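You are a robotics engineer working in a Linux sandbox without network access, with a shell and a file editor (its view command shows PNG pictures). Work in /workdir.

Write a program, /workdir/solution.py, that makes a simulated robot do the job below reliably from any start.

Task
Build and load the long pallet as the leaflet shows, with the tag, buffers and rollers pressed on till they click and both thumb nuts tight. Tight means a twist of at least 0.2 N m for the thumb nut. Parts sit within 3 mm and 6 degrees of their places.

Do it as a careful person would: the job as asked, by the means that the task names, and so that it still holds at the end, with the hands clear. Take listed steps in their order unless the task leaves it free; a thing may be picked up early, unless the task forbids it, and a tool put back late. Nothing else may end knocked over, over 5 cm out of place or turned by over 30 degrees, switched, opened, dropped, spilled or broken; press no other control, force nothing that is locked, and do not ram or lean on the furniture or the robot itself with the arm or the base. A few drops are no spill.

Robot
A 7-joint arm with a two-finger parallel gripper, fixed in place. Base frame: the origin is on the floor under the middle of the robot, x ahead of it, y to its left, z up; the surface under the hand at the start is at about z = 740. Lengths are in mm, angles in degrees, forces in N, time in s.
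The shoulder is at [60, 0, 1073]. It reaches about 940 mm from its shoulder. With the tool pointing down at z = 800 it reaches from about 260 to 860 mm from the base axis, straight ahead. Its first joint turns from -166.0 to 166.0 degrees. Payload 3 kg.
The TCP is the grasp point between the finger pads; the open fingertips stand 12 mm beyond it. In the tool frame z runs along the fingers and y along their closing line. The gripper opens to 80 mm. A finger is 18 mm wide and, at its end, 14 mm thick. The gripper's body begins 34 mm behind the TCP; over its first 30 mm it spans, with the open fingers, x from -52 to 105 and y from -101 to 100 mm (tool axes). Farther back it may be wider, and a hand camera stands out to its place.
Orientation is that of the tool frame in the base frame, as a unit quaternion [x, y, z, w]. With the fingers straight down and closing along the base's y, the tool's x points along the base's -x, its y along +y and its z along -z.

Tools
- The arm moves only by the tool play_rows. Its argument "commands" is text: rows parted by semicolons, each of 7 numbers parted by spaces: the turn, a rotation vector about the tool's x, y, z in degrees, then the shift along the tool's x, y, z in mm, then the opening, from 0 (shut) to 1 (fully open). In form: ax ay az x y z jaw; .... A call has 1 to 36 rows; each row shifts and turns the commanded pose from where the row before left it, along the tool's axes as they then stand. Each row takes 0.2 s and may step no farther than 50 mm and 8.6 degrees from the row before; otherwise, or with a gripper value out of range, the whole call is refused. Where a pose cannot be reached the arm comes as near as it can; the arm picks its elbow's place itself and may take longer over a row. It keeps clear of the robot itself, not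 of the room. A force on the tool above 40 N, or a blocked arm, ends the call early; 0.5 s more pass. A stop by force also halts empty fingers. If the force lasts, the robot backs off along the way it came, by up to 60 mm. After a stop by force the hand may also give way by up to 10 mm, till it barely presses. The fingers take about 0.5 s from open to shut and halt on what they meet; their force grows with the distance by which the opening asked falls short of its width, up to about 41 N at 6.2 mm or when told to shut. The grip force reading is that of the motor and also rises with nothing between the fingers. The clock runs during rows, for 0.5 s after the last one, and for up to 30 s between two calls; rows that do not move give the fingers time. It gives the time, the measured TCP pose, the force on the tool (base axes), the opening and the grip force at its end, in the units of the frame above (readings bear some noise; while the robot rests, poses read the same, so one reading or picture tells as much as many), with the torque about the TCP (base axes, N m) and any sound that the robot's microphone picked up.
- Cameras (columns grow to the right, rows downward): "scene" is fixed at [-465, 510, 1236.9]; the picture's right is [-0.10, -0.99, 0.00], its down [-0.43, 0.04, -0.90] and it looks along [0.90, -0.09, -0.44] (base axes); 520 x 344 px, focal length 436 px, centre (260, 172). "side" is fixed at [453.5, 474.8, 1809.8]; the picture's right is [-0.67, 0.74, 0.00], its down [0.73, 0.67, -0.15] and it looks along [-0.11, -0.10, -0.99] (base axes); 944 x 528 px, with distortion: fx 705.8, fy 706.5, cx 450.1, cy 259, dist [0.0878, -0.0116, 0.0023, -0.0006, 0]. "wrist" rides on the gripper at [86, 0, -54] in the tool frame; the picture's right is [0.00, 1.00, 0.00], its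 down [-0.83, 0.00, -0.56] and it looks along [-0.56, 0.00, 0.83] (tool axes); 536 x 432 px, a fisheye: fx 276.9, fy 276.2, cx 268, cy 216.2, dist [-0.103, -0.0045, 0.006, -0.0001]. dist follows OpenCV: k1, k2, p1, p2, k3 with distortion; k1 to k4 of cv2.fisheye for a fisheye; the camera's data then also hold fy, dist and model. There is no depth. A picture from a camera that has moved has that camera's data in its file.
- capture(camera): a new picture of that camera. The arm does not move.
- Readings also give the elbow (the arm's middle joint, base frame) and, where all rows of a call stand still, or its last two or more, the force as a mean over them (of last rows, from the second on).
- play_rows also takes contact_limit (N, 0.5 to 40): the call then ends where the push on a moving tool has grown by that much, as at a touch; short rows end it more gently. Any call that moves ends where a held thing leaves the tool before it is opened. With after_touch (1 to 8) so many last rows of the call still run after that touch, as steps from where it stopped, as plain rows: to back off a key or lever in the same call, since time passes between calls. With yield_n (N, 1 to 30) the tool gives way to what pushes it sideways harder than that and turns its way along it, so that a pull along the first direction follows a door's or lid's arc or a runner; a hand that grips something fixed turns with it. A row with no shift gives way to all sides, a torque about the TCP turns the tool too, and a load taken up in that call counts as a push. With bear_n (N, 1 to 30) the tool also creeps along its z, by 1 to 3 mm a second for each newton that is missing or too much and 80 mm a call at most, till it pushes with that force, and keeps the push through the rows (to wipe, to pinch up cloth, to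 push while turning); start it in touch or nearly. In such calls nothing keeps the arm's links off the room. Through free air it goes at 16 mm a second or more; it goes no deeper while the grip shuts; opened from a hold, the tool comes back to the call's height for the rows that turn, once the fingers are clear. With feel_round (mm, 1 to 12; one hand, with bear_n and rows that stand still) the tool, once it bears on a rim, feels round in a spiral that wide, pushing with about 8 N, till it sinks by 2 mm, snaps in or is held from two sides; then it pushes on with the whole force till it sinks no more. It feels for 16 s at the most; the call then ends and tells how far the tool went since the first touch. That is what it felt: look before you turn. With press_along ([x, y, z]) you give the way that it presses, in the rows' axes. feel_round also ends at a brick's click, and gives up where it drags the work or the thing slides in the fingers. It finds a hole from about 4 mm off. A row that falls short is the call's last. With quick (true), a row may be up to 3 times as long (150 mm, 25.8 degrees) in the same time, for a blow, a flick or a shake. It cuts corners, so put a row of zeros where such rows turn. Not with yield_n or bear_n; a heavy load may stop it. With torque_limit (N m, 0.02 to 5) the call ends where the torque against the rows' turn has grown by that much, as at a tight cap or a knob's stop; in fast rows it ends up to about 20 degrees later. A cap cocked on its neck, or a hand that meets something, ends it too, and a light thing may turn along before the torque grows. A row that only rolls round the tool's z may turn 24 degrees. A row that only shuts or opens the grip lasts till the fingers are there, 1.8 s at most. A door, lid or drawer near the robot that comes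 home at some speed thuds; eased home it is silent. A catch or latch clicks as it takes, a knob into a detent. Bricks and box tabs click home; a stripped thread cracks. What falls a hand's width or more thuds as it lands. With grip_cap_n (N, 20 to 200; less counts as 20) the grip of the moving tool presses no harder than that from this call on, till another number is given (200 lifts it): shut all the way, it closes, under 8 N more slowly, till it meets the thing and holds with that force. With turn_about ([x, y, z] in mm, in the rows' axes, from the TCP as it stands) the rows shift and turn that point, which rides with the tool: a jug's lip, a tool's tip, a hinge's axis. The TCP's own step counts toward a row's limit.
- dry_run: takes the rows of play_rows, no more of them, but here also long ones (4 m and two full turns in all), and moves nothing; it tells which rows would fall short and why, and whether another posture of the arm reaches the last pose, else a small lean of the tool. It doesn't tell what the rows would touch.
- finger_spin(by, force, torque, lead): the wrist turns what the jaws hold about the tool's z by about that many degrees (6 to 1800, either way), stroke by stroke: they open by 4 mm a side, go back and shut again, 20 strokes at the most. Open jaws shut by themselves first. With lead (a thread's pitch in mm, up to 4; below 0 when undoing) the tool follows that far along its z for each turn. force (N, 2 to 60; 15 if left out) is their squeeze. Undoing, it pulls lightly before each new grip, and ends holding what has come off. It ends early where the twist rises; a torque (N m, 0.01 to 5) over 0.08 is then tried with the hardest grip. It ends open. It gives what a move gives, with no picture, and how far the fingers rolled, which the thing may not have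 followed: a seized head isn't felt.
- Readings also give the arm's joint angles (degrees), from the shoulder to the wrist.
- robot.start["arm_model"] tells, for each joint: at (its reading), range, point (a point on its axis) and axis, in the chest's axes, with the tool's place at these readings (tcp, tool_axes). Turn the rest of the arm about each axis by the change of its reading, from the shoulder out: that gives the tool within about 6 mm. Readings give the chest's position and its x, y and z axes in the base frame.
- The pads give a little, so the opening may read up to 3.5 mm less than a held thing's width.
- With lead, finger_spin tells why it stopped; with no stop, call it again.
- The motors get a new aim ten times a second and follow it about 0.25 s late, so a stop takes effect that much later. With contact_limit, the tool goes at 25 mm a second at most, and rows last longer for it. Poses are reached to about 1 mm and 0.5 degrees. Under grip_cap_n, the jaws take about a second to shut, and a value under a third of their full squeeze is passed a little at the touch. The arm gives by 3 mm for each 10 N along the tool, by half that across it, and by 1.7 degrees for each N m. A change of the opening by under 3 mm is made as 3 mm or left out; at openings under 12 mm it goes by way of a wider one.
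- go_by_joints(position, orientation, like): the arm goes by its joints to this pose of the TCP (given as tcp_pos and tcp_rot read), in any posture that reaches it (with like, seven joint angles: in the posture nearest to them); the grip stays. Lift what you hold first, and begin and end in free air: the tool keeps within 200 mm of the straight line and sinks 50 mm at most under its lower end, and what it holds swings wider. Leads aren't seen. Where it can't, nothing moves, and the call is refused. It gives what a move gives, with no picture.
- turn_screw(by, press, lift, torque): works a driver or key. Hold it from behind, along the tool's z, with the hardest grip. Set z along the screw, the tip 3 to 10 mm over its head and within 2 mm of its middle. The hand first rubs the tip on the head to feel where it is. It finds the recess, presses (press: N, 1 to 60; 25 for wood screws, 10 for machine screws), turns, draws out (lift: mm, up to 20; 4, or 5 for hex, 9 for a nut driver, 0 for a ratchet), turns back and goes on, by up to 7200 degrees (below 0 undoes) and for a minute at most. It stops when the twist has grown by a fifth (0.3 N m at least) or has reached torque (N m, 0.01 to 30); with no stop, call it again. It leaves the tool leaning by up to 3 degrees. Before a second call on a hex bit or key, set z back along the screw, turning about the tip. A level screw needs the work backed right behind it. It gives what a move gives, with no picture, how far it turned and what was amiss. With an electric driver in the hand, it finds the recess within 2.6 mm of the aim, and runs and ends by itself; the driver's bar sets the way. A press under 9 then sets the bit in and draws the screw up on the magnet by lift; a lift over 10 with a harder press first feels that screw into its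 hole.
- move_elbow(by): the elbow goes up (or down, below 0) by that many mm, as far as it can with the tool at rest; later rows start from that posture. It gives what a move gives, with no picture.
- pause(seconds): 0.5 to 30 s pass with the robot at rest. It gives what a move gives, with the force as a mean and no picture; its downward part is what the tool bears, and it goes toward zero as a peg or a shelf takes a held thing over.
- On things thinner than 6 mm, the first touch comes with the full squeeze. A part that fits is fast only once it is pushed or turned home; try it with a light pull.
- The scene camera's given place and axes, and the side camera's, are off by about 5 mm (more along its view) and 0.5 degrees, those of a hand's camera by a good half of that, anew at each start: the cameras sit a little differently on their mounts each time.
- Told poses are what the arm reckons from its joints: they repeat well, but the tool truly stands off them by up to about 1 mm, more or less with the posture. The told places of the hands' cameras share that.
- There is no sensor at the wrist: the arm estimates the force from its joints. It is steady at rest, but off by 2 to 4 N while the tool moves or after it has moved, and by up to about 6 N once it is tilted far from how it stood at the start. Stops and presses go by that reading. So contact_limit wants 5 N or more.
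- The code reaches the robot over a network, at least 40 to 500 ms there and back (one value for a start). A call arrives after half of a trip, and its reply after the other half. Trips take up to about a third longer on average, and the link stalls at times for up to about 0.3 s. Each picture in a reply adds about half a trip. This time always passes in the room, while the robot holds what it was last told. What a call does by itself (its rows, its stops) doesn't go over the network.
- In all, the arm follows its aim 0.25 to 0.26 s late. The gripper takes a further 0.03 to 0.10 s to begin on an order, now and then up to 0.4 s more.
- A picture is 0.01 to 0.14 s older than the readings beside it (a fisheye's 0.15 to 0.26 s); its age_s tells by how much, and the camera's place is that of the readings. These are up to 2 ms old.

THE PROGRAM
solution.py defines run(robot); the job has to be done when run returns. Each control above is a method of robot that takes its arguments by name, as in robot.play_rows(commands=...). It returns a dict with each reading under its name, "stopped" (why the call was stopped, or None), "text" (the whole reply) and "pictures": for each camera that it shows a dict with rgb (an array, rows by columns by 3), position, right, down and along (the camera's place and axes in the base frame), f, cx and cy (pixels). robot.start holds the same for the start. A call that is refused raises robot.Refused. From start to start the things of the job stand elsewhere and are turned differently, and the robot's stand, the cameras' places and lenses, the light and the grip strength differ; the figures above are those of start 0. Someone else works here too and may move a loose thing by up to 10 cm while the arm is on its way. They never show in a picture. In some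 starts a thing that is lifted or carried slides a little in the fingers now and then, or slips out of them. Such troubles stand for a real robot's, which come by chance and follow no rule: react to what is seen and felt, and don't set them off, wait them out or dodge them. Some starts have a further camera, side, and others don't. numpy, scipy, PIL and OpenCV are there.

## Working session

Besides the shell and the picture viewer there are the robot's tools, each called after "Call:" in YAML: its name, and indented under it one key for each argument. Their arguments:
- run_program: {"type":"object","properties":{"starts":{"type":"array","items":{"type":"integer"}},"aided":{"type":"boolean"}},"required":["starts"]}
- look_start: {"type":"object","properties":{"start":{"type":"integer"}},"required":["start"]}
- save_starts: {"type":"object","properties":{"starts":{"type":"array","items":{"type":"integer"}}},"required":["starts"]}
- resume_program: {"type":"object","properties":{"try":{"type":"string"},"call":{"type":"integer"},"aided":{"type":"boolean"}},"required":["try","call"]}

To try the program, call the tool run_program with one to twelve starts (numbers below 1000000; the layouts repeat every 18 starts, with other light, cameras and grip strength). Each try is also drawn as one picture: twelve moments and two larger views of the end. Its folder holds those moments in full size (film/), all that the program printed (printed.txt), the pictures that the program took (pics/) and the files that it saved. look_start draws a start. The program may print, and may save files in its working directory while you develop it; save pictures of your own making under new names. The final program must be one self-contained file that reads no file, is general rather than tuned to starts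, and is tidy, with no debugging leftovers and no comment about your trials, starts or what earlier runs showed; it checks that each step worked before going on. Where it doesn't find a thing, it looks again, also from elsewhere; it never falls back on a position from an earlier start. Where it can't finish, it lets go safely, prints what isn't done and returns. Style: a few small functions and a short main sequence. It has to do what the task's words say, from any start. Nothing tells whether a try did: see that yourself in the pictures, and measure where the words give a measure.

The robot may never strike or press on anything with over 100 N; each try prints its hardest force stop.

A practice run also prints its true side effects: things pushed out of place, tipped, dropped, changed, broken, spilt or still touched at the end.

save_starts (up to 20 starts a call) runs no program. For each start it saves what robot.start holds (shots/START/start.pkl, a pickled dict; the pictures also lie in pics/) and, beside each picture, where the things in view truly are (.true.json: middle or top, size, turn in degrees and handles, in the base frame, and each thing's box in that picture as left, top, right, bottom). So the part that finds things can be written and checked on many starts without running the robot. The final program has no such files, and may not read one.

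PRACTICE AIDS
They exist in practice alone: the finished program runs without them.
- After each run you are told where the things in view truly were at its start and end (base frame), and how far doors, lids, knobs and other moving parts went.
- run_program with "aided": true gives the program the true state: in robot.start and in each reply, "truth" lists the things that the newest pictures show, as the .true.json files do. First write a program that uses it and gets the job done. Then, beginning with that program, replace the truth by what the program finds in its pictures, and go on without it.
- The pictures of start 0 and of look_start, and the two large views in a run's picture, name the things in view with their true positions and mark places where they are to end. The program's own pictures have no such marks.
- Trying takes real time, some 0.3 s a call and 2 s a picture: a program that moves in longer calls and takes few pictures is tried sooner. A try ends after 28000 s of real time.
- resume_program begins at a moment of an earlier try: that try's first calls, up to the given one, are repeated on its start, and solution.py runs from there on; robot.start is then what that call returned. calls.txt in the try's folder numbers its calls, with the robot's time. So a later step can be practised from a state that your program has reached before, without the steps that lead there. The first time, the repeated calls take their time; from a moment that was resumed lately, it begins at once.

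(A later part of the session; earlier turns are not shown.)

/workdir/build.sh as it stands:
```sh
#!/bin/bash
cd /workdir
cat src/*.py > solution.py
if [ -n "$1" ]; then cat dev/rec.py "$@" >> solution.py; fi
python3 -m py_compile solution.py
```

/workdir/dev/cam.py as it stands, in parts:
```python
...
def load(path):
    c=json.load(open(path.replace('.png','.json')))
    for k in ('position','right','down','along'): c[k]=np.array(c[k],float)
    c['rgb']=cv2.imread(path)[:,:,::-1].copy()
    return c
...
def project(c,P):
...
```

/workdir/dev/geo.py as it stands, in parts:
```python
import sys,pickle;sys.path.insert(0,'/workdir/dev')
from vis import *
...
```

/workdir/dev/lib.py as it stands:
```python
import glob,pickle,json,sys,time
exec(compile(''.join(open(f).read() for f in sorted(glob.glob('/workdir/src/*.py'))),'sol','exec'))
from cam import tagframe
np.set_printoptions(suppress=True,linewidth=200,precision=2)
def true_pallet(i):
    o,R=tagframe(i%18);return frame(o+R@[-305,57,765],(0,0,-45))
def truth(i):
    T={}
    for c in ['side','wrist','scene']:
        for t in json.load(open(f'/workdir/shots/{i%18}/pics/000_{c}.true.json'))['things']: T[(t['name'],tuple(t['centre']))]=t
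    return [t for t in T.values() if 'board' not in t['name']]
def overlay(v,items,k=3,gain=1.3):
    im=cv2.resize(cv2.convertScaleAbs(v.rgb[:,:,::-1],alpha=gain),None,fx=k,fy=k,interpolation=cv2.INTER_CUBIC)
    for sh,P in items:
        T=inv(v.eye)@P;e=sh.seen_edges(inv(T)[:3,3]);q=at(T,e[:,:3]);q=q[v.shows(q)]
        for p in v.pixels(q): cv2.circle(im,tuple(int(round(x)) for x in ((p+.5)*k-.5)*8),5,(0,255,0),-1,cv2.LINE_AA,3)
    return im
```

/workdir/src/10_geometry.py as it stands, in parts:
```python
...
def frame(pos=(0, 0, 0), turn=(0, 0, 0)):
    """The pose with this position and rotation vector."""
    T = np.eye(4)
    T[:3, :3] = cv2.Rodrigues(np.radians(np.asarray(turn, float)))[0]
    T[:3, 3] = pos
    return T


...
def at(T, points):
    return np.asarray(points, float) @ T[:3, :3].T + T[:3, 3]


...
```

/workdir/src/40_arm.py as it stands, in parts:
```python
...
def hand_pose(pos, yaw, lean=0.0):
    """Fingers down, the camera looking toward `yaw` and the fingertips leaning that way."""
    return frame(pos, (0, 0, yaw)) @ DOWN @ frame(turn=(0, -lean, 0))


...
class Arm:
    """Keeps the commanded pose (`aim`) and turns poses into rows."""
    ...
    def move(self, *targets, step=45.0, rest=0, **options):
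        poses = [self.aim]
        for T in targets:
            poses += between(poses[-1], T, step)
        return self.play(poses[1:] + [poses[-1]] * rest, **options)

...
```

```bash
cd /workdir && sed -n '16,400p' runs/008_start0/notes.txt | grep -v capture | cut -c1-420
```

```text
 #16 play_rows 35  t 36.6 [584.9, 211.3, 801.7] F [-0.1, 0.2, -0.3] w 35.9 0.1  
seen (array([ 1.37, -1.36, -0.01]), array([0. , 0. , 0.4])) 0.56
 #18 play_rows 4  t 39.0 [586.1, 210.0, 771.7] F [1.2, 1.0, 0.7] w 35.9 0.1  
 #19 play_rows 2 {'grip_cap_n': 200} t 40.5 [586.1, 210.0, 771.8] F [1.4, 0.9, 0.7] w 18.8 41.2  
 #20 play_rows 3  t 42.1 [586.0, 209.7, 796.6] F [1.4, 0.8, -1.0] w 18.8 41.1  
 #21 play_rows 3  t 43.6 [586.0, 210.3, 851.3] F [2.1, 0.3, 0.2] w 18.8 40.9  
held [-0.06  0.16 23.07] [-0.55  0.   23.1 ] [-0.07  2.77 -0.02] 0.53
 #23 play_rows 13  t 47.8 [343.9, 533.7, 793.7] F [0.4, -0.6, 0.3] w 18.1 40.6  
hover part in pallet (array([-93.92,   0.52,   4.5 ]), array([ 1.1,  2.2, 45.7])) pallet (array([-0.03,  0.63,  0.43]), array([0. , 0. , 0.1])) 0.55 0.63 tool (array([-0.14,  0.14, -0.06]), array([ 0. , -0.1, -0. ]))
 #25 play_rows 2  t 49.8 [344.0, 533.7, 793.8] F [0.6, -0.1, -0.2] w 18.1 41.2  
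 #26 play_rows 4 {'contact_limit': 6} t 51.3 [343.2, 533.8, 789.4] F [0.8, -0.4, 1.1] w 18.1 41.3 stopped in row 3: the force on the tool changed by as much as was asked; the commanded pose now lies on the row's line, as far along as the tool got {'stopped in row 3': "the force on the tool changed by as much as was asked; the commanded pose now lies on the row's line, as far along as the tool got"}
touch part at [-94.69   0.51   0.58] 
 #27 play_rows 5 {'bear_n': 6} t 53.3 [343.3, 533.8, 789.3] F [1.2, 0.5, 4.1] w 18.1 40.7  
bear 6 part at [-94.66   0.67   0.48] 
 #28 play_rows 5 {'bear_n': 12} t 55.2 [343.5, 534.0, 789.2] F [-1.5, -4.7, 11.5] w 18.1 41.0  
bear 12 part at [-94.68   0.89   0.38] 
 #29 play_rows 5 {'bear_n': 20} t 57.1 [345.4, 532.2, 786.9] F [2.2, -10.3, 19.4] w 18.4 40.6  
bear 20 part at [-92.03   1.    -1.92] 
 #30 play_rows 5 {'bear_n': 28} t 59.1 [347.5, 530.5, 781.4] F [2.3, -17.2, 27.4] w 18.4 40.9  
bear 28 part at [-89.3    1.32  -7.42] 
t: 59.1
tcp_pos: [347.5, 530.5, 781.4]
tcp_rot: [0.383, 0.924, 0.001, 0.0]
force: [2.3, -17.2, 27.4]
mean force: [3.05, -15.42, 23.81]
wrist_torque: [-0.16, 0.37, 0.05]
gripper_width: 18.4
grip_force: 40.9
joint angles: [60.1, 36.1, 1.4, 114.0, -1.5, 29.9, 107.5]
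elbow: [184.1, 220.0, 1280.1]
joints allow a turn about the tool's z of: [50.0, -350.0]
chest position: [-0.2, -0.9, 1072.9]
chest axes: [[1.0, 0.0, 0.0003], [0.0, 1.0, 0.0009], [-0.0003, -0.0009, 1.0]]
 #32 play_rows 2  t 62.2 [347.2, 530.6, 781.3] F [0.0, 1.4, 0.3] w 28.3 0.0  
 #33 play_rows 3  t 63.7 [343.3, 533.2, 804.8] F [2.0, 0.6, -0.5] w 28.3 0.1  
 #35 play_rows 19  t 69.2 [486.0, 253.6, 783.7] F [0.1, -0.7, -0.7] w 52.4 0.1  
seen (array([-0.11, -0.05, -0.39]), array([ 0., -0., -0.])) 0.79
 #37 play_rows 4  t 71.6 [486.2, 253.7, 760.4] F [-2.4, -3.6, 19.2] w 52.4 0.0  
 #38 play_rows 2 {'grip_cap_n': 200} t 72.8 [486.9, 255.3, 760.9] F [0.6, 1.3, 0.4] w 35.9 40.8 stopped in row 1: the force on the tool passed its limit at 40 N (the readings are from after the stop); the commanded pose is now the measured one {'stops so far': '1, the hardest at 40 N', 'stopped in row 1': 'the force on the tool passed its limit at 40 N (the readings are from after the stop); the commanded pose is now
 #39 play_rows 3  t 74.3 [487.3, 253.9, 784.4] F [-0.2, -0.6, -0.7] w 35.9 41.3  {'stops so far': '1, the hardest at 40 N'}
 #40 play_rows 3  t 75.9 [486.8, 254.5, 849.5] F [0.2, -0.9, 0.4] w 35.9 41.4  {'stops so far': '1, the hardest at 40 N'}
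held [ 1.44  0.26 13.47] [ 3.12  0.   12.6 ] [ 0.08  0.34 -0.01] 0.21
 #42 play_rows 19  t 81.4 [325.7, 550.6, 795.4] F [1.7, 0.2, 0.0] w 35.9 40.7  {'stops so far': '1, the hardest at 40 N'}
hover part in pallet (array([-120.74,   -0.59,   15.88]), array([ 0.3,  0.9, -0.2])) pallet (array([-0.36,  0.25,  0.35]), array([ 0., -0., -0.])) 0.2 0.62 tool (array([ 0.26, -0.3 , -0.07]), array([ 0.1, -0.1,  0.5]))
 #44 play_rows 2  t 83.4 [325.5, 552.6, 795.4] F [1.6, 0.6, 0.1] w 35.9 40.8  {'stops so far': '1, the hardest at 40 N'}
 #45 play_rows 5 {'contact_limit': 6} t 85.2 [325.7, 552.2, 788.6] F [-0.8, -1.3, 1.3] w 35.9 40.3 stopped in row 4: the force on the tool changed by as much as was asked; the commanded pose now lies on the row's line, as far along as the tool got {'stops so far': '1, the hardest at 40 N', 'stopped in row 4': "the force on the tool changed by as much as was asked; the commanded pose now lies on the row's line, as far
touch part at [-122.      1.16    9.35] 
 #46 play_rows 5 {'bear_n': 6} t 87.2 [325.7, 552.2, 788.5] F [-1.2, -2.8, 5.2] w 35.9 40.7  {'stops so far': '1, the hardest at 40 N'}
bear 6 part at [-122.      1.16    9.25] 
 #47 play_rows 5 {'bear_n': 12} t 89.1 [325.7, 552.1, 788.4] F [-2.8, -6.4, 13.6] w 35.9 40.8  {'stops so far': '1, the hardest at 40 N'}
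bear 12 part at [-121.93    1.09    9.15] 
 #48 play_rows 5 {'bear_n': 20} t 91.1 [325.8, 552.1, 788.3] F [-4.1, -9.0, 19.7] w 35.9 41.3  {'stops so far': '1, the hardest at 40 N'}
bear 20 part at [-121.85    1.16    9.05] 
 #49 play_rows 5 {'bear_n': 28} t 92.4 [325.4, 551.7, 778.0] F [1.4, -0.2, 0.0] w 35.9 40.5 stopped in row 2: the force on the tool passed its limit at 40 N (the readings are from after the stop); the commanded pose is now the measured one {'stops so far': '2, the hardest at 40 N', 'stopped in row 2': 'the force on the tool passed its limit at 40 N (the readings are from after the stop); the commanded pose is now the
bear 28 part at [-121.86    0.64   -1.25] 
 #51 play_rows 2  t 94.5 [325.5, 551.6, 778.0] F [1.2, 0.1, -0.3] w 43.8 0.1  {'stops so far': '2, the hardest at 40 N'}
 #52 play_rows 3  t 96.1 [325.5, 552.2, 812.9] F [1.1, 0.3, -0.5] w 43.8 0.0  {'stops so far': '2, the hardest at 40 N'}
 #54 play_rows 16  t 101.0 [309.0, 365.9, 793.5] F [0.8, 0.4, 0.7] w 37.8 0.0  {'stops so far': '2, the hardest at 40 N'}
seen (array([ 0.08, -0.51,  0.11]), array([ 0. , -0. ,  0.7])) 0.78
 #56 play_rows 3  t 103.2 [308.6, 364.9, 763.9] F [0.1, 1.5, -0.2] w 37.8 0.1  {'stops so far': '2, the hardest at 40 N'}
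 #57 play_rows 2 {'grip_cap_n': 200} t 104.7 [308.5, 365.0, 764.1] F [0.3, 1.5, -0.1] w 20.8 40.9  {'stops so far': '2, the hardest at 40 N'}
 #58 play_rows 3  t 106.3 [308.3, 364.9, 789.2] F [1.2, 1.2, -0.6] w 20.8 41.2  {'stops so far': '2, the hardest at 40 N'}
 #59 play_rows 3  t 107.8 [308.7, 365.2, 850.8] F [0.8, -0.9, 0.0] w 20.8 41.1  {'stops so far': '2, the hardest at 40 N'}
held [-0.07  0.2  14.82] [-0.76  0.   15.29] [-0.08 -0.04  0.01] 0.77
 #61 play_rows 8  t 111.0 [454.5, 350.4, 803.1] F [-0.1, 0.6, 0.3] w 20.8 41.2  {'stops so far': '2, the hardest at 40 N'}
hover part in pallet (array([113.54, -50.58,  22.11]), array([ 0.2,  0. , 45.7])) pallet (array([-0.17,  0.07,  0.08]), array([0.1, 0. , 0. ])) 0.7 0.71 tool (array([-0.05, -0.11,  0.18]), array([0.1, 0. , 0. ]))
 #63 play_rows 2  t 113.0 [455.5, 350.1, 803.0] F [0.5, 0.4, 0.2] w 20.8 41.2  {'stops so far': '2, the hardest at 40 N'}
 #64 play_rows 6 {'contact_limit': 6} t 115.3 [455.3, 349.9, 784.7] F [0.7, -0.1, 1.2] w 20.8 41.3 stopped in row 6: the force on the tool changed by as much as was asked; the commanded pose now lies on the row's line, as far along as the tool got {'stops so far': '2, the hardest at 40 N', 'stopped in row 6': "the force on the tool changed by as much as was asked; the commanded pose now lies on the row's line, as far
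touch part at [114.17 -50.25   3.88] 
 #65 play_rows 3 {'bear_n': 25, 'feel_round': 3} t 122.2 [455.2, 349.9, 783.6] F [-0.1, -1.0, 2.4] w 20.8 41.1 stopped in row 3: it sank and bears again, or is held from two sides; the commanded pose is now the measured one {'the tool went since the first touch': [-0.4, 0.0, -1.1], 'heard': 'snap', 'stops so far': '2, the hardest at 40 N', 'stopped in row 3': 'it sank and bears again, or is held from two sides; the c
feel part at [114.11 -50.22   2.78] 
t: 122.2
tcp_pos: [455.2, 349.9, 783.6]
tcp_rot: [-0.381, 0.924, 0.001, 0.003]
force: [-0.1, -1.0, 2.4]
mean force: [-0.72, 0.15, 8.45]
wrist_torque: [0.0, 0.14, 0.09]
gripper_width: 20.8
grip_force: 41.1
joint angles: [34.5, 27.6, 6.1, 130.6, -7.7, 21.6, 2.3]
elbow: [236.0, 131.0, 1315.2]
joints allow a turn about the tool's z of: [160.0, -250.0]
the tool went since the first touch: [-0.4, 0.0, -1.1]
chest position: [-0.0, -0.0, 1073.1]
chest axes: [[1.0, 0.0, 0.0], [0.0, 1.0, 0.0], [0.0, 0.0, 1.0]]
heard: snap
stops so far: 2, the hardest at 40 N
stopped in row 3: it sank and bears again, or is held from two sides; the commanded pose is now the measured one
 #67 play_rows 2  t 124.4 [455.2, 349.9, 783.6] F [0.4, -0.3, 0.8] w 29.8 0.0  {'stops so far': '2, the hardest at 40 N'}
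 #68 play_rows 3  t 125.9 [455.2, 350.2, 818.4] F [1.4, 0.6, -0.2] w 29.8 0.0  {'stops so far': '2, the hardest at 40 N'}
 #70 play_rows 14  t 130.3 [536.9, 162.8, 811.7] F [0.0, -0.2, -1.0] w 20.8 0.0  {'stops so far': '2, the hardest at 40 N'}
seen (array([-2.82, -0.3 , -0.02]), array([-0. ,  0. ,  1.4])) 0.46
 #72 play_rows 4  t 132.7 [535.3, 164.7, 781.9] F [0.3, 0.0, 0.0] w 20.8 0.0  {'stops so far': '2, the hardest at 40 N'}
 #73 play_rows 2 {'grip_cap_n': 200} t 134.2 [534.6, 165.2, 781.8] F [1.5, -0.5, 0.9] w 4.3 41.0  {'stops so far': '2, the hardest at 40 N'}
 #74 play_rows 3  t 135.8 [535.0, 164.5, 806.4] F [0.1, -0.2, -0.5] w 4.3 41.1  {'stops so far': '2, the hardest at 40 N'}
 #75 play_rows 2  t 137.1 [534.9, 164.6, 850.5] F [0.1, -0.3, -0.6] w 4.3 40.6  {'stops so far': '2, the hardest at 40 N'}
held [ 1.26  0.11 33.27] [-0.49  0.   33.12] [-0.04  1.62  0.01] 0.57
 #77 play_rows 11  t 141.0 [340.1, 451.9, 812.1] F [-0.1, 0.3, 0.3] w 4.3 40.7  {'stops so far': '2, the hardest at 40 N'}
hover part in pallet (array([-40.16, -60.04,  12.59]), array([0.2, 1.8, 0.4])) pallet (array([-0.17,  0.32,  0.19]), array([ 0.1, -0. , -0.1])) 0.57 0.53 tool (array([-0.  ,  0.08,  0.17]), array([ 0. , -0.1, -0. ]))
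 #79 play_rows 2  t 143.0 [340.2, 451.8, 812.1] F [0.1, 0.4, 0.3] w 4.3 41.4  {'stops so far': '2, the hardest at 40 N'}
 #80 play_rows 6 {'contact_limit': 6} t 144.5 [340.5, 451.9, 808.2] F [-0.2, 0.1, 1.7] w 4.3 40.7 stopped in row 3: the force on the tool changed by as much as was asked; the commanded pose now lies on the row's line, as far along as the tool got {'stops so far': '2, the hardest at 40 N', 'stopped in row 3': "the force on the tool changed by as much as was asked; the commanded pose now lies on the row's line, as far 
touch part at [-40.21 -59.44   8.95] 
 #81 play_rows 3 {'bear_n': 10, 'feel_round': 3} t 152.8 [337.6, 454.5, 799.1] F [0.5, -0.9, 0.5] w 4.3 40.8 stopped in row 3: it sank and bears again, or is held from two sides; the commanded pose is now the measured one {'the tool went since the first touch': [-2.9, 2.5, -9.0], 'stops so far': '2, the hardest at 40 N', 'stopped in row 3': 'it sank and bears again, or is held from two sides; the commanded pose is no
feel part at [-43.94 -59.83  -0.15] 
t: 152.8
tcp_pos: [337.6, 454.5, 799.1]
tcp_rot: [0.386, 0.923, -0.003, -0.002]
force: [0.5, -0.9, 0.5]
mean force: [0.29, -0.5, 7.42]
wrist_torque: [0.26, 0.2, -0.04]
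gripper_width: 4.3
grip_force: 40.8
joint angles: [58.0, 25.7, 0.6, 129.8, 0.0, 24.9, 103.9]
elbow: [171.7, 180.1, 1321.7]
joints allow a turn about the tool's z of: [60.0, -350.0]
the tool went since the first touch: [-2.9, 2.5, -9.0]
chest position: [-0.0, -0.0, 1073.1]
chest axes: [[1.0, 0.0, 0.0], [0.0, 1.0, 0.0], [0.0, 0.0, 1.0]]
stops so far: 2, the hardest at 40 N
stopped in row 3: it sank and bears again, or is held from two sides; the commanded pose is now the measured one
 #83 play_rows 2  t 155.0 [337.6, 454.5, 799.1] F [1.0, -1.3, 0.5] w 13.3 0.1  {'stops so far': '2, the hardest at 40 N'}
 #84 play_rows 3  t 156.5 [337.3, 454.1, 834.1] F [0.3, -0.3, 0.7] w 13.3 0.0  {'stops so far': '2, the hardest at 40 N'}
 #86 play_rows 9  t 160.0 [500.8, 295.7, 811.3] F [0.0, -0.3, 0.3] w 24.4 0.1  {'stops so far': '2, the hardest at 40 N'}
seen (array([-0.95,  0.19, -0.02]), array([ 0., -0.,  0.])) 0.44
 #88 play_rows 4  t 162.4 [499.9, 296.6, 781.3] F [1.7, -0.2, 0.1] w 24.4 0.0  {'stops so far': '2, the hardest at 40 N'}
 #89 play_rows 2 {'grip_cap_n': 200} t 163.9 [499.8, 296.6, 781.4] F [1.8, -0.2, 0.5] w 6.8 40.9  {'stops so far': '2, the hardest at 40 N'}
 #90 play_rows 3  t 165.4 [499.4, 295.8, 806.6] F [-0.1, 0.7, -1.4] w 6.8 41.1  {'stops so far': '2, the hardest at 40 N'}
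 #91 play_rows 2  t 166.8 [500.1, 295.9, 850.6] F [0.9, -0.4, -0.7] w 6.8 41.3  {'stops so far': '2, the hardest at 40 N'}
held [-1.89 -0.26 32.23] [-0.46  0.   32.72] [ 0.07 -0.28  0.  ] 0.59
 #93 play_rows 15  t 171.4 [384.8, 529.5, 802.3] F [1.0, -1.4, 0.3] w 6.8 40.9  {'stops so far': '2, the hardest at 40 N'}
hover part in pallet (array([-62.77,  28.3 ,   4.63]), array([  0.3,  -0.8, 134.9])) pallet (array([-0.16,  0.27,  0.02]), array([ 0.1, -0.1, -0. ])) 0.54 0.58 tool (array([ 0.08,  0.18, -0.18]), array([ 0. ,  0. , -0.1]))
 #95 play_rows 2  t 173.4 [386.3, 529.4, 802.7] F [0.5, -0.4, -0.7] w 6.8 40.6  {'stops so far': '2, the hardest at 40 N'}
 #96 play_rows 5 {'contact_limit': 6} t 175.1 [385.9, 529.5, 797.7] F [0.5, 0.2, 0.5] w 6.8 41.3 stopped in row 4: the force on the tool changed by as much as was asked; the commanded pose now lies on the row's line, as far along as the tool got {'stops so far': '2, the hardest at 40 N', 'stopped in row 4': "the force on the tool changed by as much as was asked; the commanded pose now lies on the row's line, as far a
touch part at [-61.99  29.45  -0.15] 
 #97 play_rows 3 {'bear_n': 10, 'feel_round': 3} t 183.1 [385.6, 530.9, 789.3] F [2.2, -0.7, 0.3] w 6.8 41.0 stopped in row 3: it sank and bears again, or is held from two sides; the commanded pose is now the measured one {'the tool went since the first touch': [-0.4, 1.0, -0.1], 'stops so far': '2, the hardest at 40 N', 'stopped in row 3': 'it sank and bears again, or is held from two sides; the commanded pose is no
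feel part at [-62.62  30.16  -8.55] 
t: 183.1
tcp_pos: [385.6, 530.9, 789.3]
tcp_rot: [-0.379, 0.925, -0.006, 0.002]
force: [2.2, -0.7, 0.3]
mean force: [0.21, -0.23, 7.24]
wrist_torque: [-0.12, 0.23, 0.08]
gripper_width: 6.8
grip_force: 41.0
joint angles: [46.2, 38.3, 12.4, 109.4, -15.0, 34.1, 23.9]
elbow: [226.1, 198.9, 1271.0]
joints allow a turn about the tool's z of: [140.0, -260.0]
the tool went since the first touch: [-0.4, 1.0, -0.1]
chest position: [-0.0, -0.0, 1073.1]
chest axes: [[1.0, 0.0001, 0.0], [-0.0001, 1.0, 0.0], [0.0, 0.0, 1.0]]
stops so far: 2, the hardest at 40 N
stopped in row 3: it sank and bears again, or is held from two sides; the commanded pose is now the measured one
 #99 play_rows 2  t 185.3 [385.0, 531.2, 789.2] F [0.6, -0.2, 0.5] w 15.8 0.0  {'stops so far': '2, the hardest at 40 N'}
 #100 play_rows 3  t 186.9 [385.3, 531.3, 823.5] F [0.9, 0.0, -0.3] w 15.8 0.0  {'stops so far': '2, the hardest at 40 N'}
 #102 play_rows 14  t 191.3 [185.9, 679.8, 793.6] F [0.4, 0.5, 1.0] w 53.9 0.0  {'stops so far': '2, the hardest at 40 N'}
seen (array([0.04, 0.45, 0.22]), array([-0. ,  0. , -0.4])) 0.65
 #104 play_rows 3  t 193.7 [186.1, 680.3, 764.3] F [1.1, 0.1, -0.2] w 53.9 0.1  {'stops so far': '2, the hardest at 40 N'}
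 #105 play_rows 2 {'grip_cap_n': 200} t 195.2 [186.2, 680.2, 764.2] F [0.7, 0.3, 0.2] w 37.6 41.2  {'stops so far': '2, the hardest at 40 N'}
 #106 play_rows 3  t 196.8 [186.3, 680.1, 788.9] F [0.3, -0.1, -2.6] w 37.6 41.3  {'stops so far': '2, the hardest at 40 N'}
 #107 play_rows 3  t 198.3 [185.9, 680.0, 851.2] F [0.5, 0.2, -2.4] w 37.6 41.6  {'stops so far': '2, the hardest at 40 N'}
held [-0.86  0.26 15.18] [-0.91  0.   15.28] [ 0.03  0.19 -0.  ] 0.59
 #109 play_rows 10  t 201.9 [429.2, 487.6, 810.1] F [0.7, 0.7, -2.3] w 37.6 41.1  {'stops so far': '2, the hardest at 40 N'}
hover part in pallet (array([-0.41, 28.29, 28.79]), array([ 0.4, -0.1, -0.1])) pallet (array([0.12, 0.27, 0.45]), array([-0., -0., -0.])) 0.57 0.5 tool (array([-0.2 , -0.02, -0.04]), array([ 0. , -0.1, -0.1]))
 #111 play_rows 2  t 203.9 [430.1, 487.4, 810.2] F [0.4, -0.9, -2.2] w 37.6 40.6  {'stops so far': '2, the hardest at 40 N'}
 #112 play_rows 8 {'contact_limit': 6} t 206.6 [430.7, 487.9, 781.8] F [0.6, -0.2, -1.6] w 37.6 40.6 stopped in row 8: the force on the tool changed by as much as was asked; the commanded pose now lies on the row's line, as far along as the tool got {'stops so far': '2, the hardest at 40 N', 'stopped in row 8': "the force on the tool changed by as much as was asked; the commanded pose now lies on the row's line, as f
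touch part at [ 0.31 30.    0.9 ] 
 #113 play_rows 3 {'bear_n': 10, 'feel_round': 3} t 224.2 [429.3, 487.6, 780.9] F [-0.8, 0.1, 5.8] w 37.6 41.1  {'the tool went since the first touch': [-1.2, -0.4, -0.6], 'stops so far': '2, the hardest at 40 N'}
feel part at [-0.43 28.94  0.  ] 
t: 224.2
tcp_pos: [429.3, 487.6, 780.9]
tcp_rot: [0.385, 0.923, 0.004, 0.002]
force: [-0.8, 0.1, 5.8]
mean force: [0.63, -0.14, 5.39]
wrist_torque: [0.17, 0.06, 0.1]
gripper_width: 37.6
grip_force: 41.1
joint angles: [59.6, 37.2, -6.6, 112.4, 7.4, 30.4, 93.3]
elbow: [197.9, 216.1, 1274.8]
joints allow a turn about the tool's z of: [50.0, -340.0]
the tool went since the first touch: [-1.2, -0.4, -0.6]
chest position: [-0.1, -0.1, 1073.1]
chest axes: [[1.0, 0.0, 0.0001], [0.0, 1.0, 0.0001], [-0.0001, -0.0001, 1.0]]
stops so far: 2, the hardest at 40 N
 #115 play_rows 2  t 226.7 [429.2, 487.4, 780.8] F [1.0, -0.1, 0.0] w 45.6 0.0  {'stops so far': '2, the hardest at 40 N'}
 #116 play_rows 3  t 228.3 [429.0, 487.2, 813.0] F [0.1, 0.5, 0.1] w 45.6 0.1  {'stops so far': '2, the hardest at 40 N'}
 #118 play_rows 16  t 233.1 [641.9, 113.8, 786.6] F [0.4, 0.1, 0.1] w 41.5 0.1  {'stops so far': '2, the hardest at 40 N'}
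seen (array([-0.43, -0.92,  0.15]), array([ 0. , -0. , -0.3])) 0.82
 #120 play_rows 3  t 235.3 [641.7, 112.8, 756.3] F [0.4, 0.8, 0.9] w 41.5 0.1  {'stops so far': '2, the hardest at 40 N'}
 #121 play_rows 2 {'grip_cap_n': 200} t 236.8 [641.7, 112.9, 756.2] F [0.4, 0.1, 0.7] w 24.4 41.6  {'stops so far': '2, the hardest at 40 N'}
 #122 play_rows 3  t 238.3 [641.1, 113.1, 781.7] F [0.3, -0.5, -0.5] w 24.4 41.3  {'stops so far': '2, the hardest at 40 N'}
 #123 play_rows 3  t 239.8 [641.4, 113.0, 847.8] F [0.5, 0.4, 0.2] w 0.0 28.9 stopped in row 3: the held thing left the tool; the commanded pose is now the measured one {'stops so far': '2, the hardest at 40 N', 'stopped in row 3': 'the held thing left the tool; the commanded pose is now the measured one'}
held [-0.99  0.   15.48] [-1.51  0.   15.35] [-0.    0.25  0.  ] 0.23
 #125 play_rows 12  t 243.8 [473.4, 442.9, 810.5] F [0.5, 0.8, 0.0] w 0.0 29.2  {'stops so far': '2, the hardest at 40 N'}
hover part in pallet (array([61.57, 29.21, 29.28]), array([ 0.2, -0.5, 44.6])) pallet (array([-0.32,  0.17,  0.06]), array([0. , 0. , 0.1])) 0.13 0.57 tool (array([-0.03,  0.14,  0.08]), array([ 0. ,  0. , -0.1]))
 #127 play_rows 2  t 245.7 [473.3, 441.8, 810.6] F [1.7, 0.8, 0.2] w 0.0 28.9  {'stops so far': '2, the hardest at 40 N'}
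 #128 play_rows 5 {'contact_limit': 6} t 247.6 [473.7, 442.0, 802.8] F [-0.4, 0.5, 0.8] w 0.0 29.1 stopped in row 5: the force on the tool changed by as much as was asked; the commanded pose now lies on the row's line, as far along as the tool got {'stops so far': '2, the hardest at 40 N', 'stopped in row 5': "the force on the tool changed by as much as was asked; the commanded pose now lies on the row's line, as far
touch part at [62.21 29.03 21.7 ] 
 #129 play_rows 3 {'bear_n': 10, 'feel_round': 3} t 253.3 [473.4, 442.5, 802.8] F [-0.2, 0.0, 0.5] w 0.0 28.6 stopped in row 3: the force on the tool passed its limit at 40 N (the readings are from after the stop); the commanded pose is now the measured one {'the tool went since the first touch': [-0.3, 0.5, 0.0], 'stops so far': '3, the hardest at 40 N', 'stopped in row 3': 'the force on the tool passed its limit at
feel part at [61.64 29.17 21.7 ] 
t: 253.3
tcp_pos: [473.4, 442.5, 802.8]
tcp_rot: [-0.38, 0.925, 0.0, 0.001]
force: [-0.2, 0.0, 0.5]
mean force: [0.04, -0.64, 8.27]
wrist_torque: [0.13, 0.07, 0.03]
gripper_width: 0.0
grip_force: 28.6
joint angles: [38.7, 33.9, 8.1, 114.3, -8.5, 32.3, 7.8]
elbow: [243.0, 162.3, 1289.9]
joints allow a turn about the tool's z of: [150.0, -250.0]
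the tool went since the first touch: [-0.3, 0.5, 0.0]
chest position: [-0.0, -0.0, 1073.1]
chest axes: [[1.0, 0.0, 0.0], [0.0, 1.0, 0.0], [0.0, 0.0, 1.0]]
stops so far: 3, the hardest at 40 N
stopped in row 3: the force on the tool passed its limit at 40 N (the readings are from after the stop); the commanded pose is now the measured one
 #131 finger_spin 1 {'by': 1200, 'force': 15, 'torque': 0.3, 'lead': 1.25} t 256.5 [473.8, 442.6, 802.5] F [0.1, 0.0, 0.2] w 0.0 28.8 the jaws are shut, and hold nothing {'stops so far': '3, the hardest at 40 N', 'fingers rolled': 0.0, 'strokes': 0}
t: 256.5
tcp_pos: [473.8, 442.6, 802.5]
tcp_rot: [-0.38, 0.925, 0.0, 0.001]
force: [0.1, 0.0, 0.2]
mean force: [0.02, 0.05, 0.21]
wrist_torque: [0.13, 0.06, 0.02]
gripper_width: 0.0
grip_force: 28.8
joint angles: [38.7, 33.9, 8.1, 114.3, -8.5, 32.3, 7.9]
elbow: [243.0, 162.3, 1289.9]
chest position: [-0.0, -0.0, 1073.1]
chest axes: [[1.0, 0.0, 0.0], [0.0, 1.0, 0.0], [0.0, 0.0, 1.0]]
stops so far: 3, the hardest at 40 N
fingers rolled: 0.0
strokes: 0
stopped: the jaws are shut, and hold nothing
spin part at [61.85 29.52 21.4 ] 
 #133 finger_spin 1 {'by': 1200, 'force': 15, 'torque': 0.3, 'lead': 1.25} t 259.6 [473.8, 442.6, 802.5] F [0.0, 0.1, 0.2] w 0.0 29.4 the jaws are shut, and hold nothing {'stops so far': '3, the hardest at 40 N', 'fingers rolled': 0.0, 'strokes': 0}
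t: 259.6
tcp_pos: [473.8, 442.6, 802.5]
tcp_rot: [-0.38, 0.925, 0.0, 0.001]
force: [0.0, 0.1, 0.2]
mean force: [0.01, 0.06, 0.25]
wrist_torque: [0.11, 0.06, 0.03]
gripper_width: 0.0
grip_force: 29.4
joint angles: [38.7, 33.9, 8.1, 114.3, -8.5, 32.3, 7.9]
elbow: [243.0, 162.3, 1289.9]
chest position: [-0.0, -0.0, 1073.1]
chest axes: [[1.0, 0.0, 0.0], [0.0, 1.0, 0.0], [0.0, 0.0, 1.0]]
stops so far: 3, the hardest at 40 N
fingers rolled: 0.0
strokes: 0
stopped: the jaws are shut, and hold nothing
spin part at [61.85 29.52 21.4 ] 
 #136 play_rows 2  t 262.6 [473.6, 443.7, 802.7] F [0.0, -0.3, -0.5] w 34.0 0.0  {'stops so far': '3, the hardest at 40 N'}
 #137 play_rows 3  t 264.2 [473.9, 442.8, 837.9] F [-0.6, 0.3, -0.2] w 34.0 0.2  {'stops so far': '3, the hardest at 40 N'}
```

View /workdir/runs/008_start0/film.png

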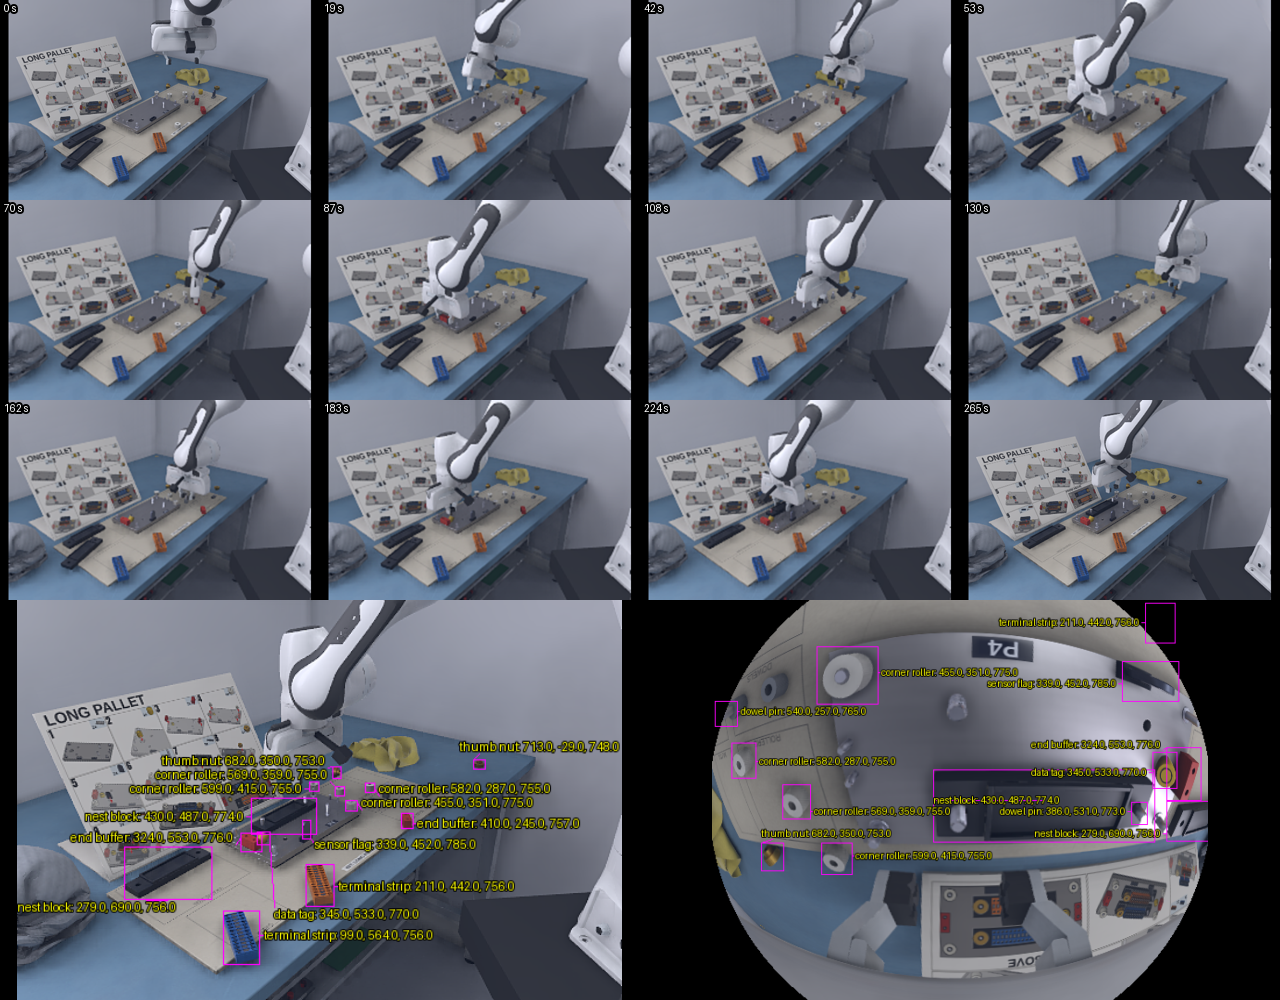

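```bash
cd /workdir && ls runs/008_start0/film && python3 - <<'E'
import cv2,glob,numpy as np
fs=sorted(glob.glob('runs/008_start0/film/*'))
for f in fs: print(f,cv2.imread(f).shape if f.endswith(('png','jpg')) else '')
E
```

```text
00_0s.png
01_19s.png
02_42s.png
03_53s.png
04_70s.png
05_87s.png
06_108s.png
07_130s.png
08_162s.png
09_183s.png
10_224s.png
11_265s.png
runs/008_start0/film/00_0s.png (400, 640, 3)
runs/008_start0/film/01_19s.png (400, 640, 3)
runs/008_start0/film/02_42s.png (400, 640, 3)
runs/008_start0/film/03_53s.png (400, 640, 3)
runs/008_start0/film/04_70s.png (400, 640, 3)
runs/008_start0/film/05_87s.png (400, 640, 3)
runs/008_start0/film/06_108s.png (400, 640, 3)
runs/008_start0/film/07_130s.png (400, 640, 3)
runs/008_start0/film/08_162s.png (400, 640, 3)
runs/008_start0/film/09_183s.png (400, 640, 3)
runs/008_start0/film/10_224s.png (400, 640, 3)
runs/008_start0/film/11_265s.png (400, 640, 3)
```

```bash
cd /workdir && cat > dev/rec.py <<'E'


# ======== development only
import pickle, traceback
PLAIN=('stopped','text','t','tcp_pos','tcp_rot','force','wrist_torque','gripper_width','grip_force','joint angles','elbow',"joints allow a turn about the tool's z of",'chest position','chest axes','truth','pictures','mean force','stops so far')
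class Recorder:
    def __init__(self, robot):
        self._r=robot; self.start=robot.start; self.Refused=robot.Refused; self.log=[('start',{},robot.start)]
    def __getattr__(self, name):
        f=getattr(self._r,name)
        def call(**kw):
            try: r=f(**kw)
            except Exception as e:
                self.log.append((name,kw,{'refused':str(e),'pictures':{}})); raise
            self.log.append((name,kw,r))
            if name not in ('capture',):
                extra={k.replace('the tool went since the first touch','went'):v for k,v in r.items() if k not in PLAIN and not k.startswith('stopped')}
                opts=' '.join('%s=%s'%(k,np.round(v,2)) for k,v in kw.items() if k!='commands')
                stop=(r['stopped'] or '').replace('stopped in ','').replace('the force on the tool ','').split(';')[0].split(' (')[0][:70]
                note(' #%d'%(len(self.log)-1),name[:4],len(kw.get('commands','').split(';')),opts,'t',r.get('t'),r.get('tcp_pos'),'F',r.get('force'),'w',r.get('gripper_width'),stop,extra or '')
            else: note(' #%d'%(len(self.log)-1),'capture')
            return r
        return call
def note(*a):
    with open('notes.txt','a') as f: print(*a,file=f)
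def recorded(main):
    def run(robot):
        np.set_printoptions(suppress=True,linewidth=200,precision=2)
        rec=Recorder(robot)
        try: main(rec)
        finally: pickle.dump(rec.log,open('log.pkl','wb'))
    return run
E
cat > dev/exp7.py <<'E'
@recorded
def run(robot):
    arm=Arm(robot)
    for yaw,lean in ((85,0),(130,0),(175,0),(265,0),(85,55)):
        arm.move(hand_pose((-40,470,940 if lean==0 else 1000) if lean==0 else (-40,600,1000),yaw,lean),rest=2)
        robot.capture(camera='scene')
E
./build.sh dev/exp7.py
```

```text
(no output)
```

Call:
run_program:
  starts: [0]

```text
start 0: the program ran to its end; ended at 24 s after 10 calls; force stops 0; side effects: none; picture: runs/009_start0/film.png
truly, at the start (base frame, mm): dowel pin middle [501.0, 296.0, 765.0], turned -45.0 degrees; nest block middle [279.0, 689.0, 756.0], turned -44.0 degrees; terminal strip middle [211.0, 442.0, 756.0], turned 5.0 degrees; dowel pin middle [540.0, 257.0, 765.0], turned -45.0 degrees; nest block middle [187.0, 680.0, 756.0], turned -30.0 degrees; terminal strip middle [99.0, 564.0, 756.0], turned 15.0 degrees; sensor flag middle [537.0, 163.0, 768.0], turned -45.0 degrees; corner roller middle [309.0, 366.0, 755.0], turned -7.0 degrees; corner roller middle [569.0, 358.0, 755.0], turned 57.0 degrees; corner roller middle [582.0, 286.0, 755.0], turned 52.0 degrees; corner roller middle [599.0, 415.0, 755.0], turned -26.0 degrees; end buffer middle [410.0, 245.0, 757.0], turned 87.0 degrees; thumb nut middle [682.0, 350.0, 753.0], turned 153.0 degrees; end buffer middle [490.0, 251.0, 757.0], turned 70.0 degrees; thumb nut middle [643.0, 115.0, 748.0], turned -28.0 degrees; data tag middle [585.0, 211.0, 758.0], turned -45.0 degrees
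truly, at the end (base frame, mm): dowel pin middle [501.0, 296.0, 765.0], turned -45.0 degrees; nest block middle [279.0, 689.0, 756.0], turned -44.0 degrees; terminal strip middle [211.0, 442.0, 756.0], turned 5.0 degrees; dowel pin middle [540.0, 257.0, 765.0], turned -45.0 degrees; nest block middle [187.0, 680.0, 756.0], turned -30.0 degrees; terminal strip middle [99.0, 564.0, 756.0], turned 15.0 degrees; sensor flag middle [537.0, 163.0, 768.0], turned -45.0 degrees; corner roller middle [309.0, 366.0, 755.0], turned -7.0 degrees; corner roller middle [569.0, 358.0, 755.0], turned 57.0 degrees; corner roller middle [582.0, 286.0, 755.0], turned 52.0 degrees; corner roller middle [599.0, 415.0, 755.0], turned -26.0 degrees; end buffer middle [410.0, 245.0, 757.0], turned 87.0 degrees; thumb nut middle [682.0, 350.0, 753.0], turned 153.0 degrees; end buffer middle [490.0, 251.0, 757.0], turned 70.0 degrees; thumb nut middle [643.0, 115.0, 748.0], turned -28.0 degrees; data tag middle [585.0, 211.0, 758.0], turned -45.0 degrees
```

```bash
cd /workdir && cat runs/009_start0/notes.txt && cat > /tmp/hand.py <<'E'
import sys; sys.path.insert(0,'/workdir/dev')
from lib import *
import cam
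log=pickle.load(open('/workdir/runs/009_start0/log.pkl','rb'))
tiles=[]
for i in (2,4,6):
    r=log[i-1][2];c=log[i][2]['pictures']['scene']
    T=frame(r['tcp_pos'],Rotation.from_quat(r['tcp_rot']).as_rotvec(degrees=True))
    k=2.6
    a=np.arange(-130,130,1/k);z=np.arange(-250,30,1/k)
    Z,A=np.meshgrid(z,a,indexing='ij')
    pts=np.stack([A,0*A,Z],-1) if i!=6 else np.stack([0*A,A,Z],-1)
    px=cam.project(c,at(T,pts)).astype(np.float32)
    im=cv2.remap(c['rgb'][:,:,::-1].copy(),px[...,0],px[...,1],cv2.INTER_CUBIC)
    im=cv2.convertScaleAbs(im,alpha=1.4)
    for v in range(-120,130,20):
        cv2.line(im,(int((v+130)*k),0),(int((v+130)*k),8),(0,255,0));cv2.putText(im,str(v),(int((v+130)*k)-12,22),0,.4,(0,255,0))
        for w in range(-240,30,20): cv2.circle(im,(int((v+130)*k),int((w+250)*k)),1,(0,255,0),-1)
    for w in range(-240,30,20): cv2.putText(im,str(w),(0,int((w+250)*k)+4),0,.4,(0,255,0))
    tiles.append(im)
cv2.imwrite('/workdir/tmp/a.png',np.hstack([tiles[0],tiles[2]]))
E
python3 /tmp/hand.py
```

```text
 #1 play 13  t 3.4 [-40.6, 469.5, 940.4] F [0.9, -0.5, 0.9] w 80.0  
 #2 capture
 #3 play 8  t 6.5 [-40.1, 469.6, 940.5] F [1.1, -0.8, 0.7] w 80.0  
 #4 capture
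 #5 play 8  t 9.7 [-40.4, 469.5, 940.3] F [0.8, -0.1, 0.2] w 80.0  
 #6 capture
 #7 play 13  t 13.9 [-40.8, 469.5, 940.1] F [0.6, 0.4, 0.0] w 80.0  
 #8 capture
 #9 play 31  t 23.0 [-39.9, 599.7, 1000.6] F [-0.4, 2.3, 1.1] w 80.0  
 #10 capture
```

View /workdir/tmp/a.png

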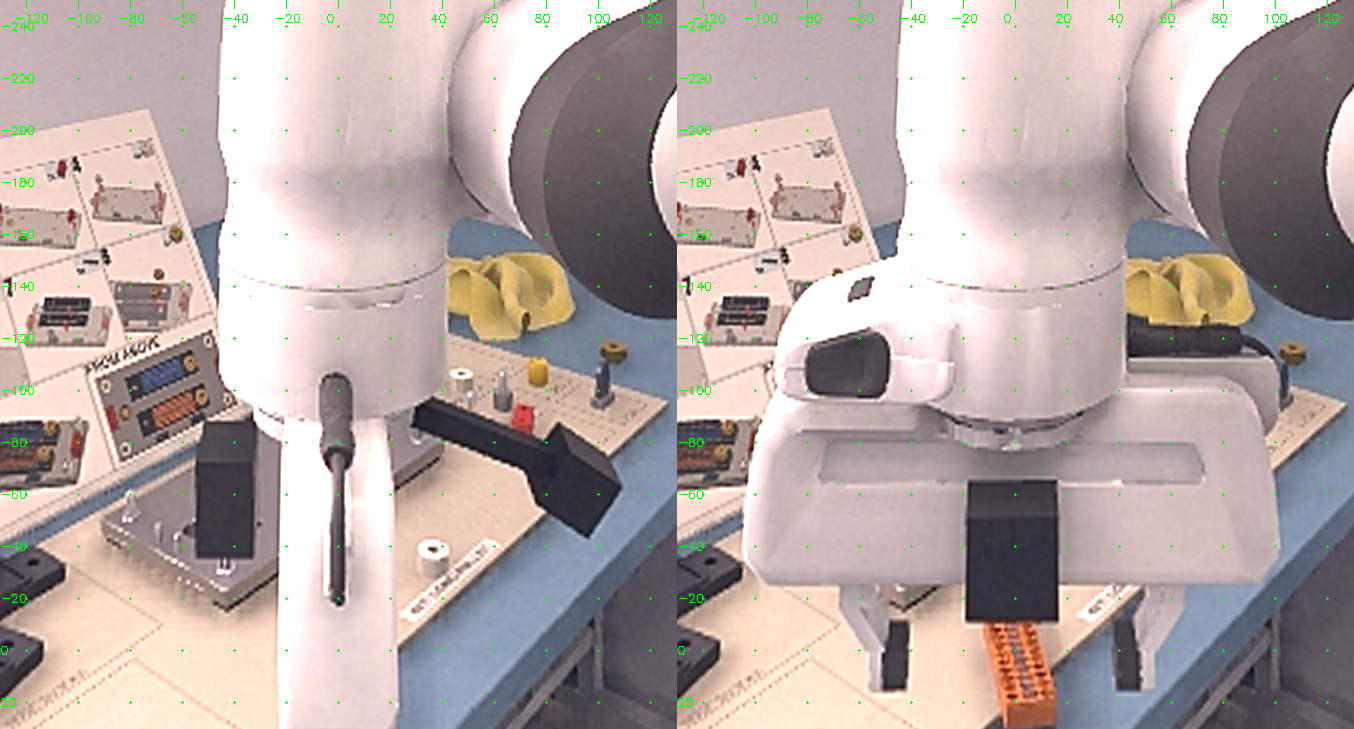

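```bash
cd /workdir
python3 - <<'E'
import sys; sys.path.insert(0,'/workdir/dev')
from lib import *
for t in truth(12): print(t['name'],t['centre'],t['yaw'],t['foot_top_z'][0])
E
```

```text
dowel pin [571.0, 296.0, 765.0] -45.0 748.0
nest block [350.0, 689.0, 756.0] -44.0 748.0
terminal strip [251.0, 590.0, 756.0] -48.0 748.0
dowel pin [610.0, 257.0, 765.0] -45.0 748.0
nest block [299.0, 639.0, 756.0] -47.0 748.0
terminal strip [223.0, 521.0, 756.0] 174.0 748.0
sensor flag [608.0, 163.0, 768.0] -45.0 748.0
corner roller [424.0, 318.0, 755.0] 67.0 748.0
corner roller [545.0, 534.0, 755.0] -42.0 748.0
corner roller [691.0, 381.0, 755.0] -5.0 748.0
corner roller [464.0, 270.0, 755.0] 55.0 748.0
end buffer [517.0, 282.0, 757.0] 137.0 748.0
thumb nut [670.0, 300.0, 756.0] 47.0 748.0
end buffer [558.0, 237.0, 757.0] -152.0 748.0
thumb nut [714.0, 101.0, 748.0] -138.0 740.0
data tag [656.0, 211.0, 758.0] -45.0 748.0
```

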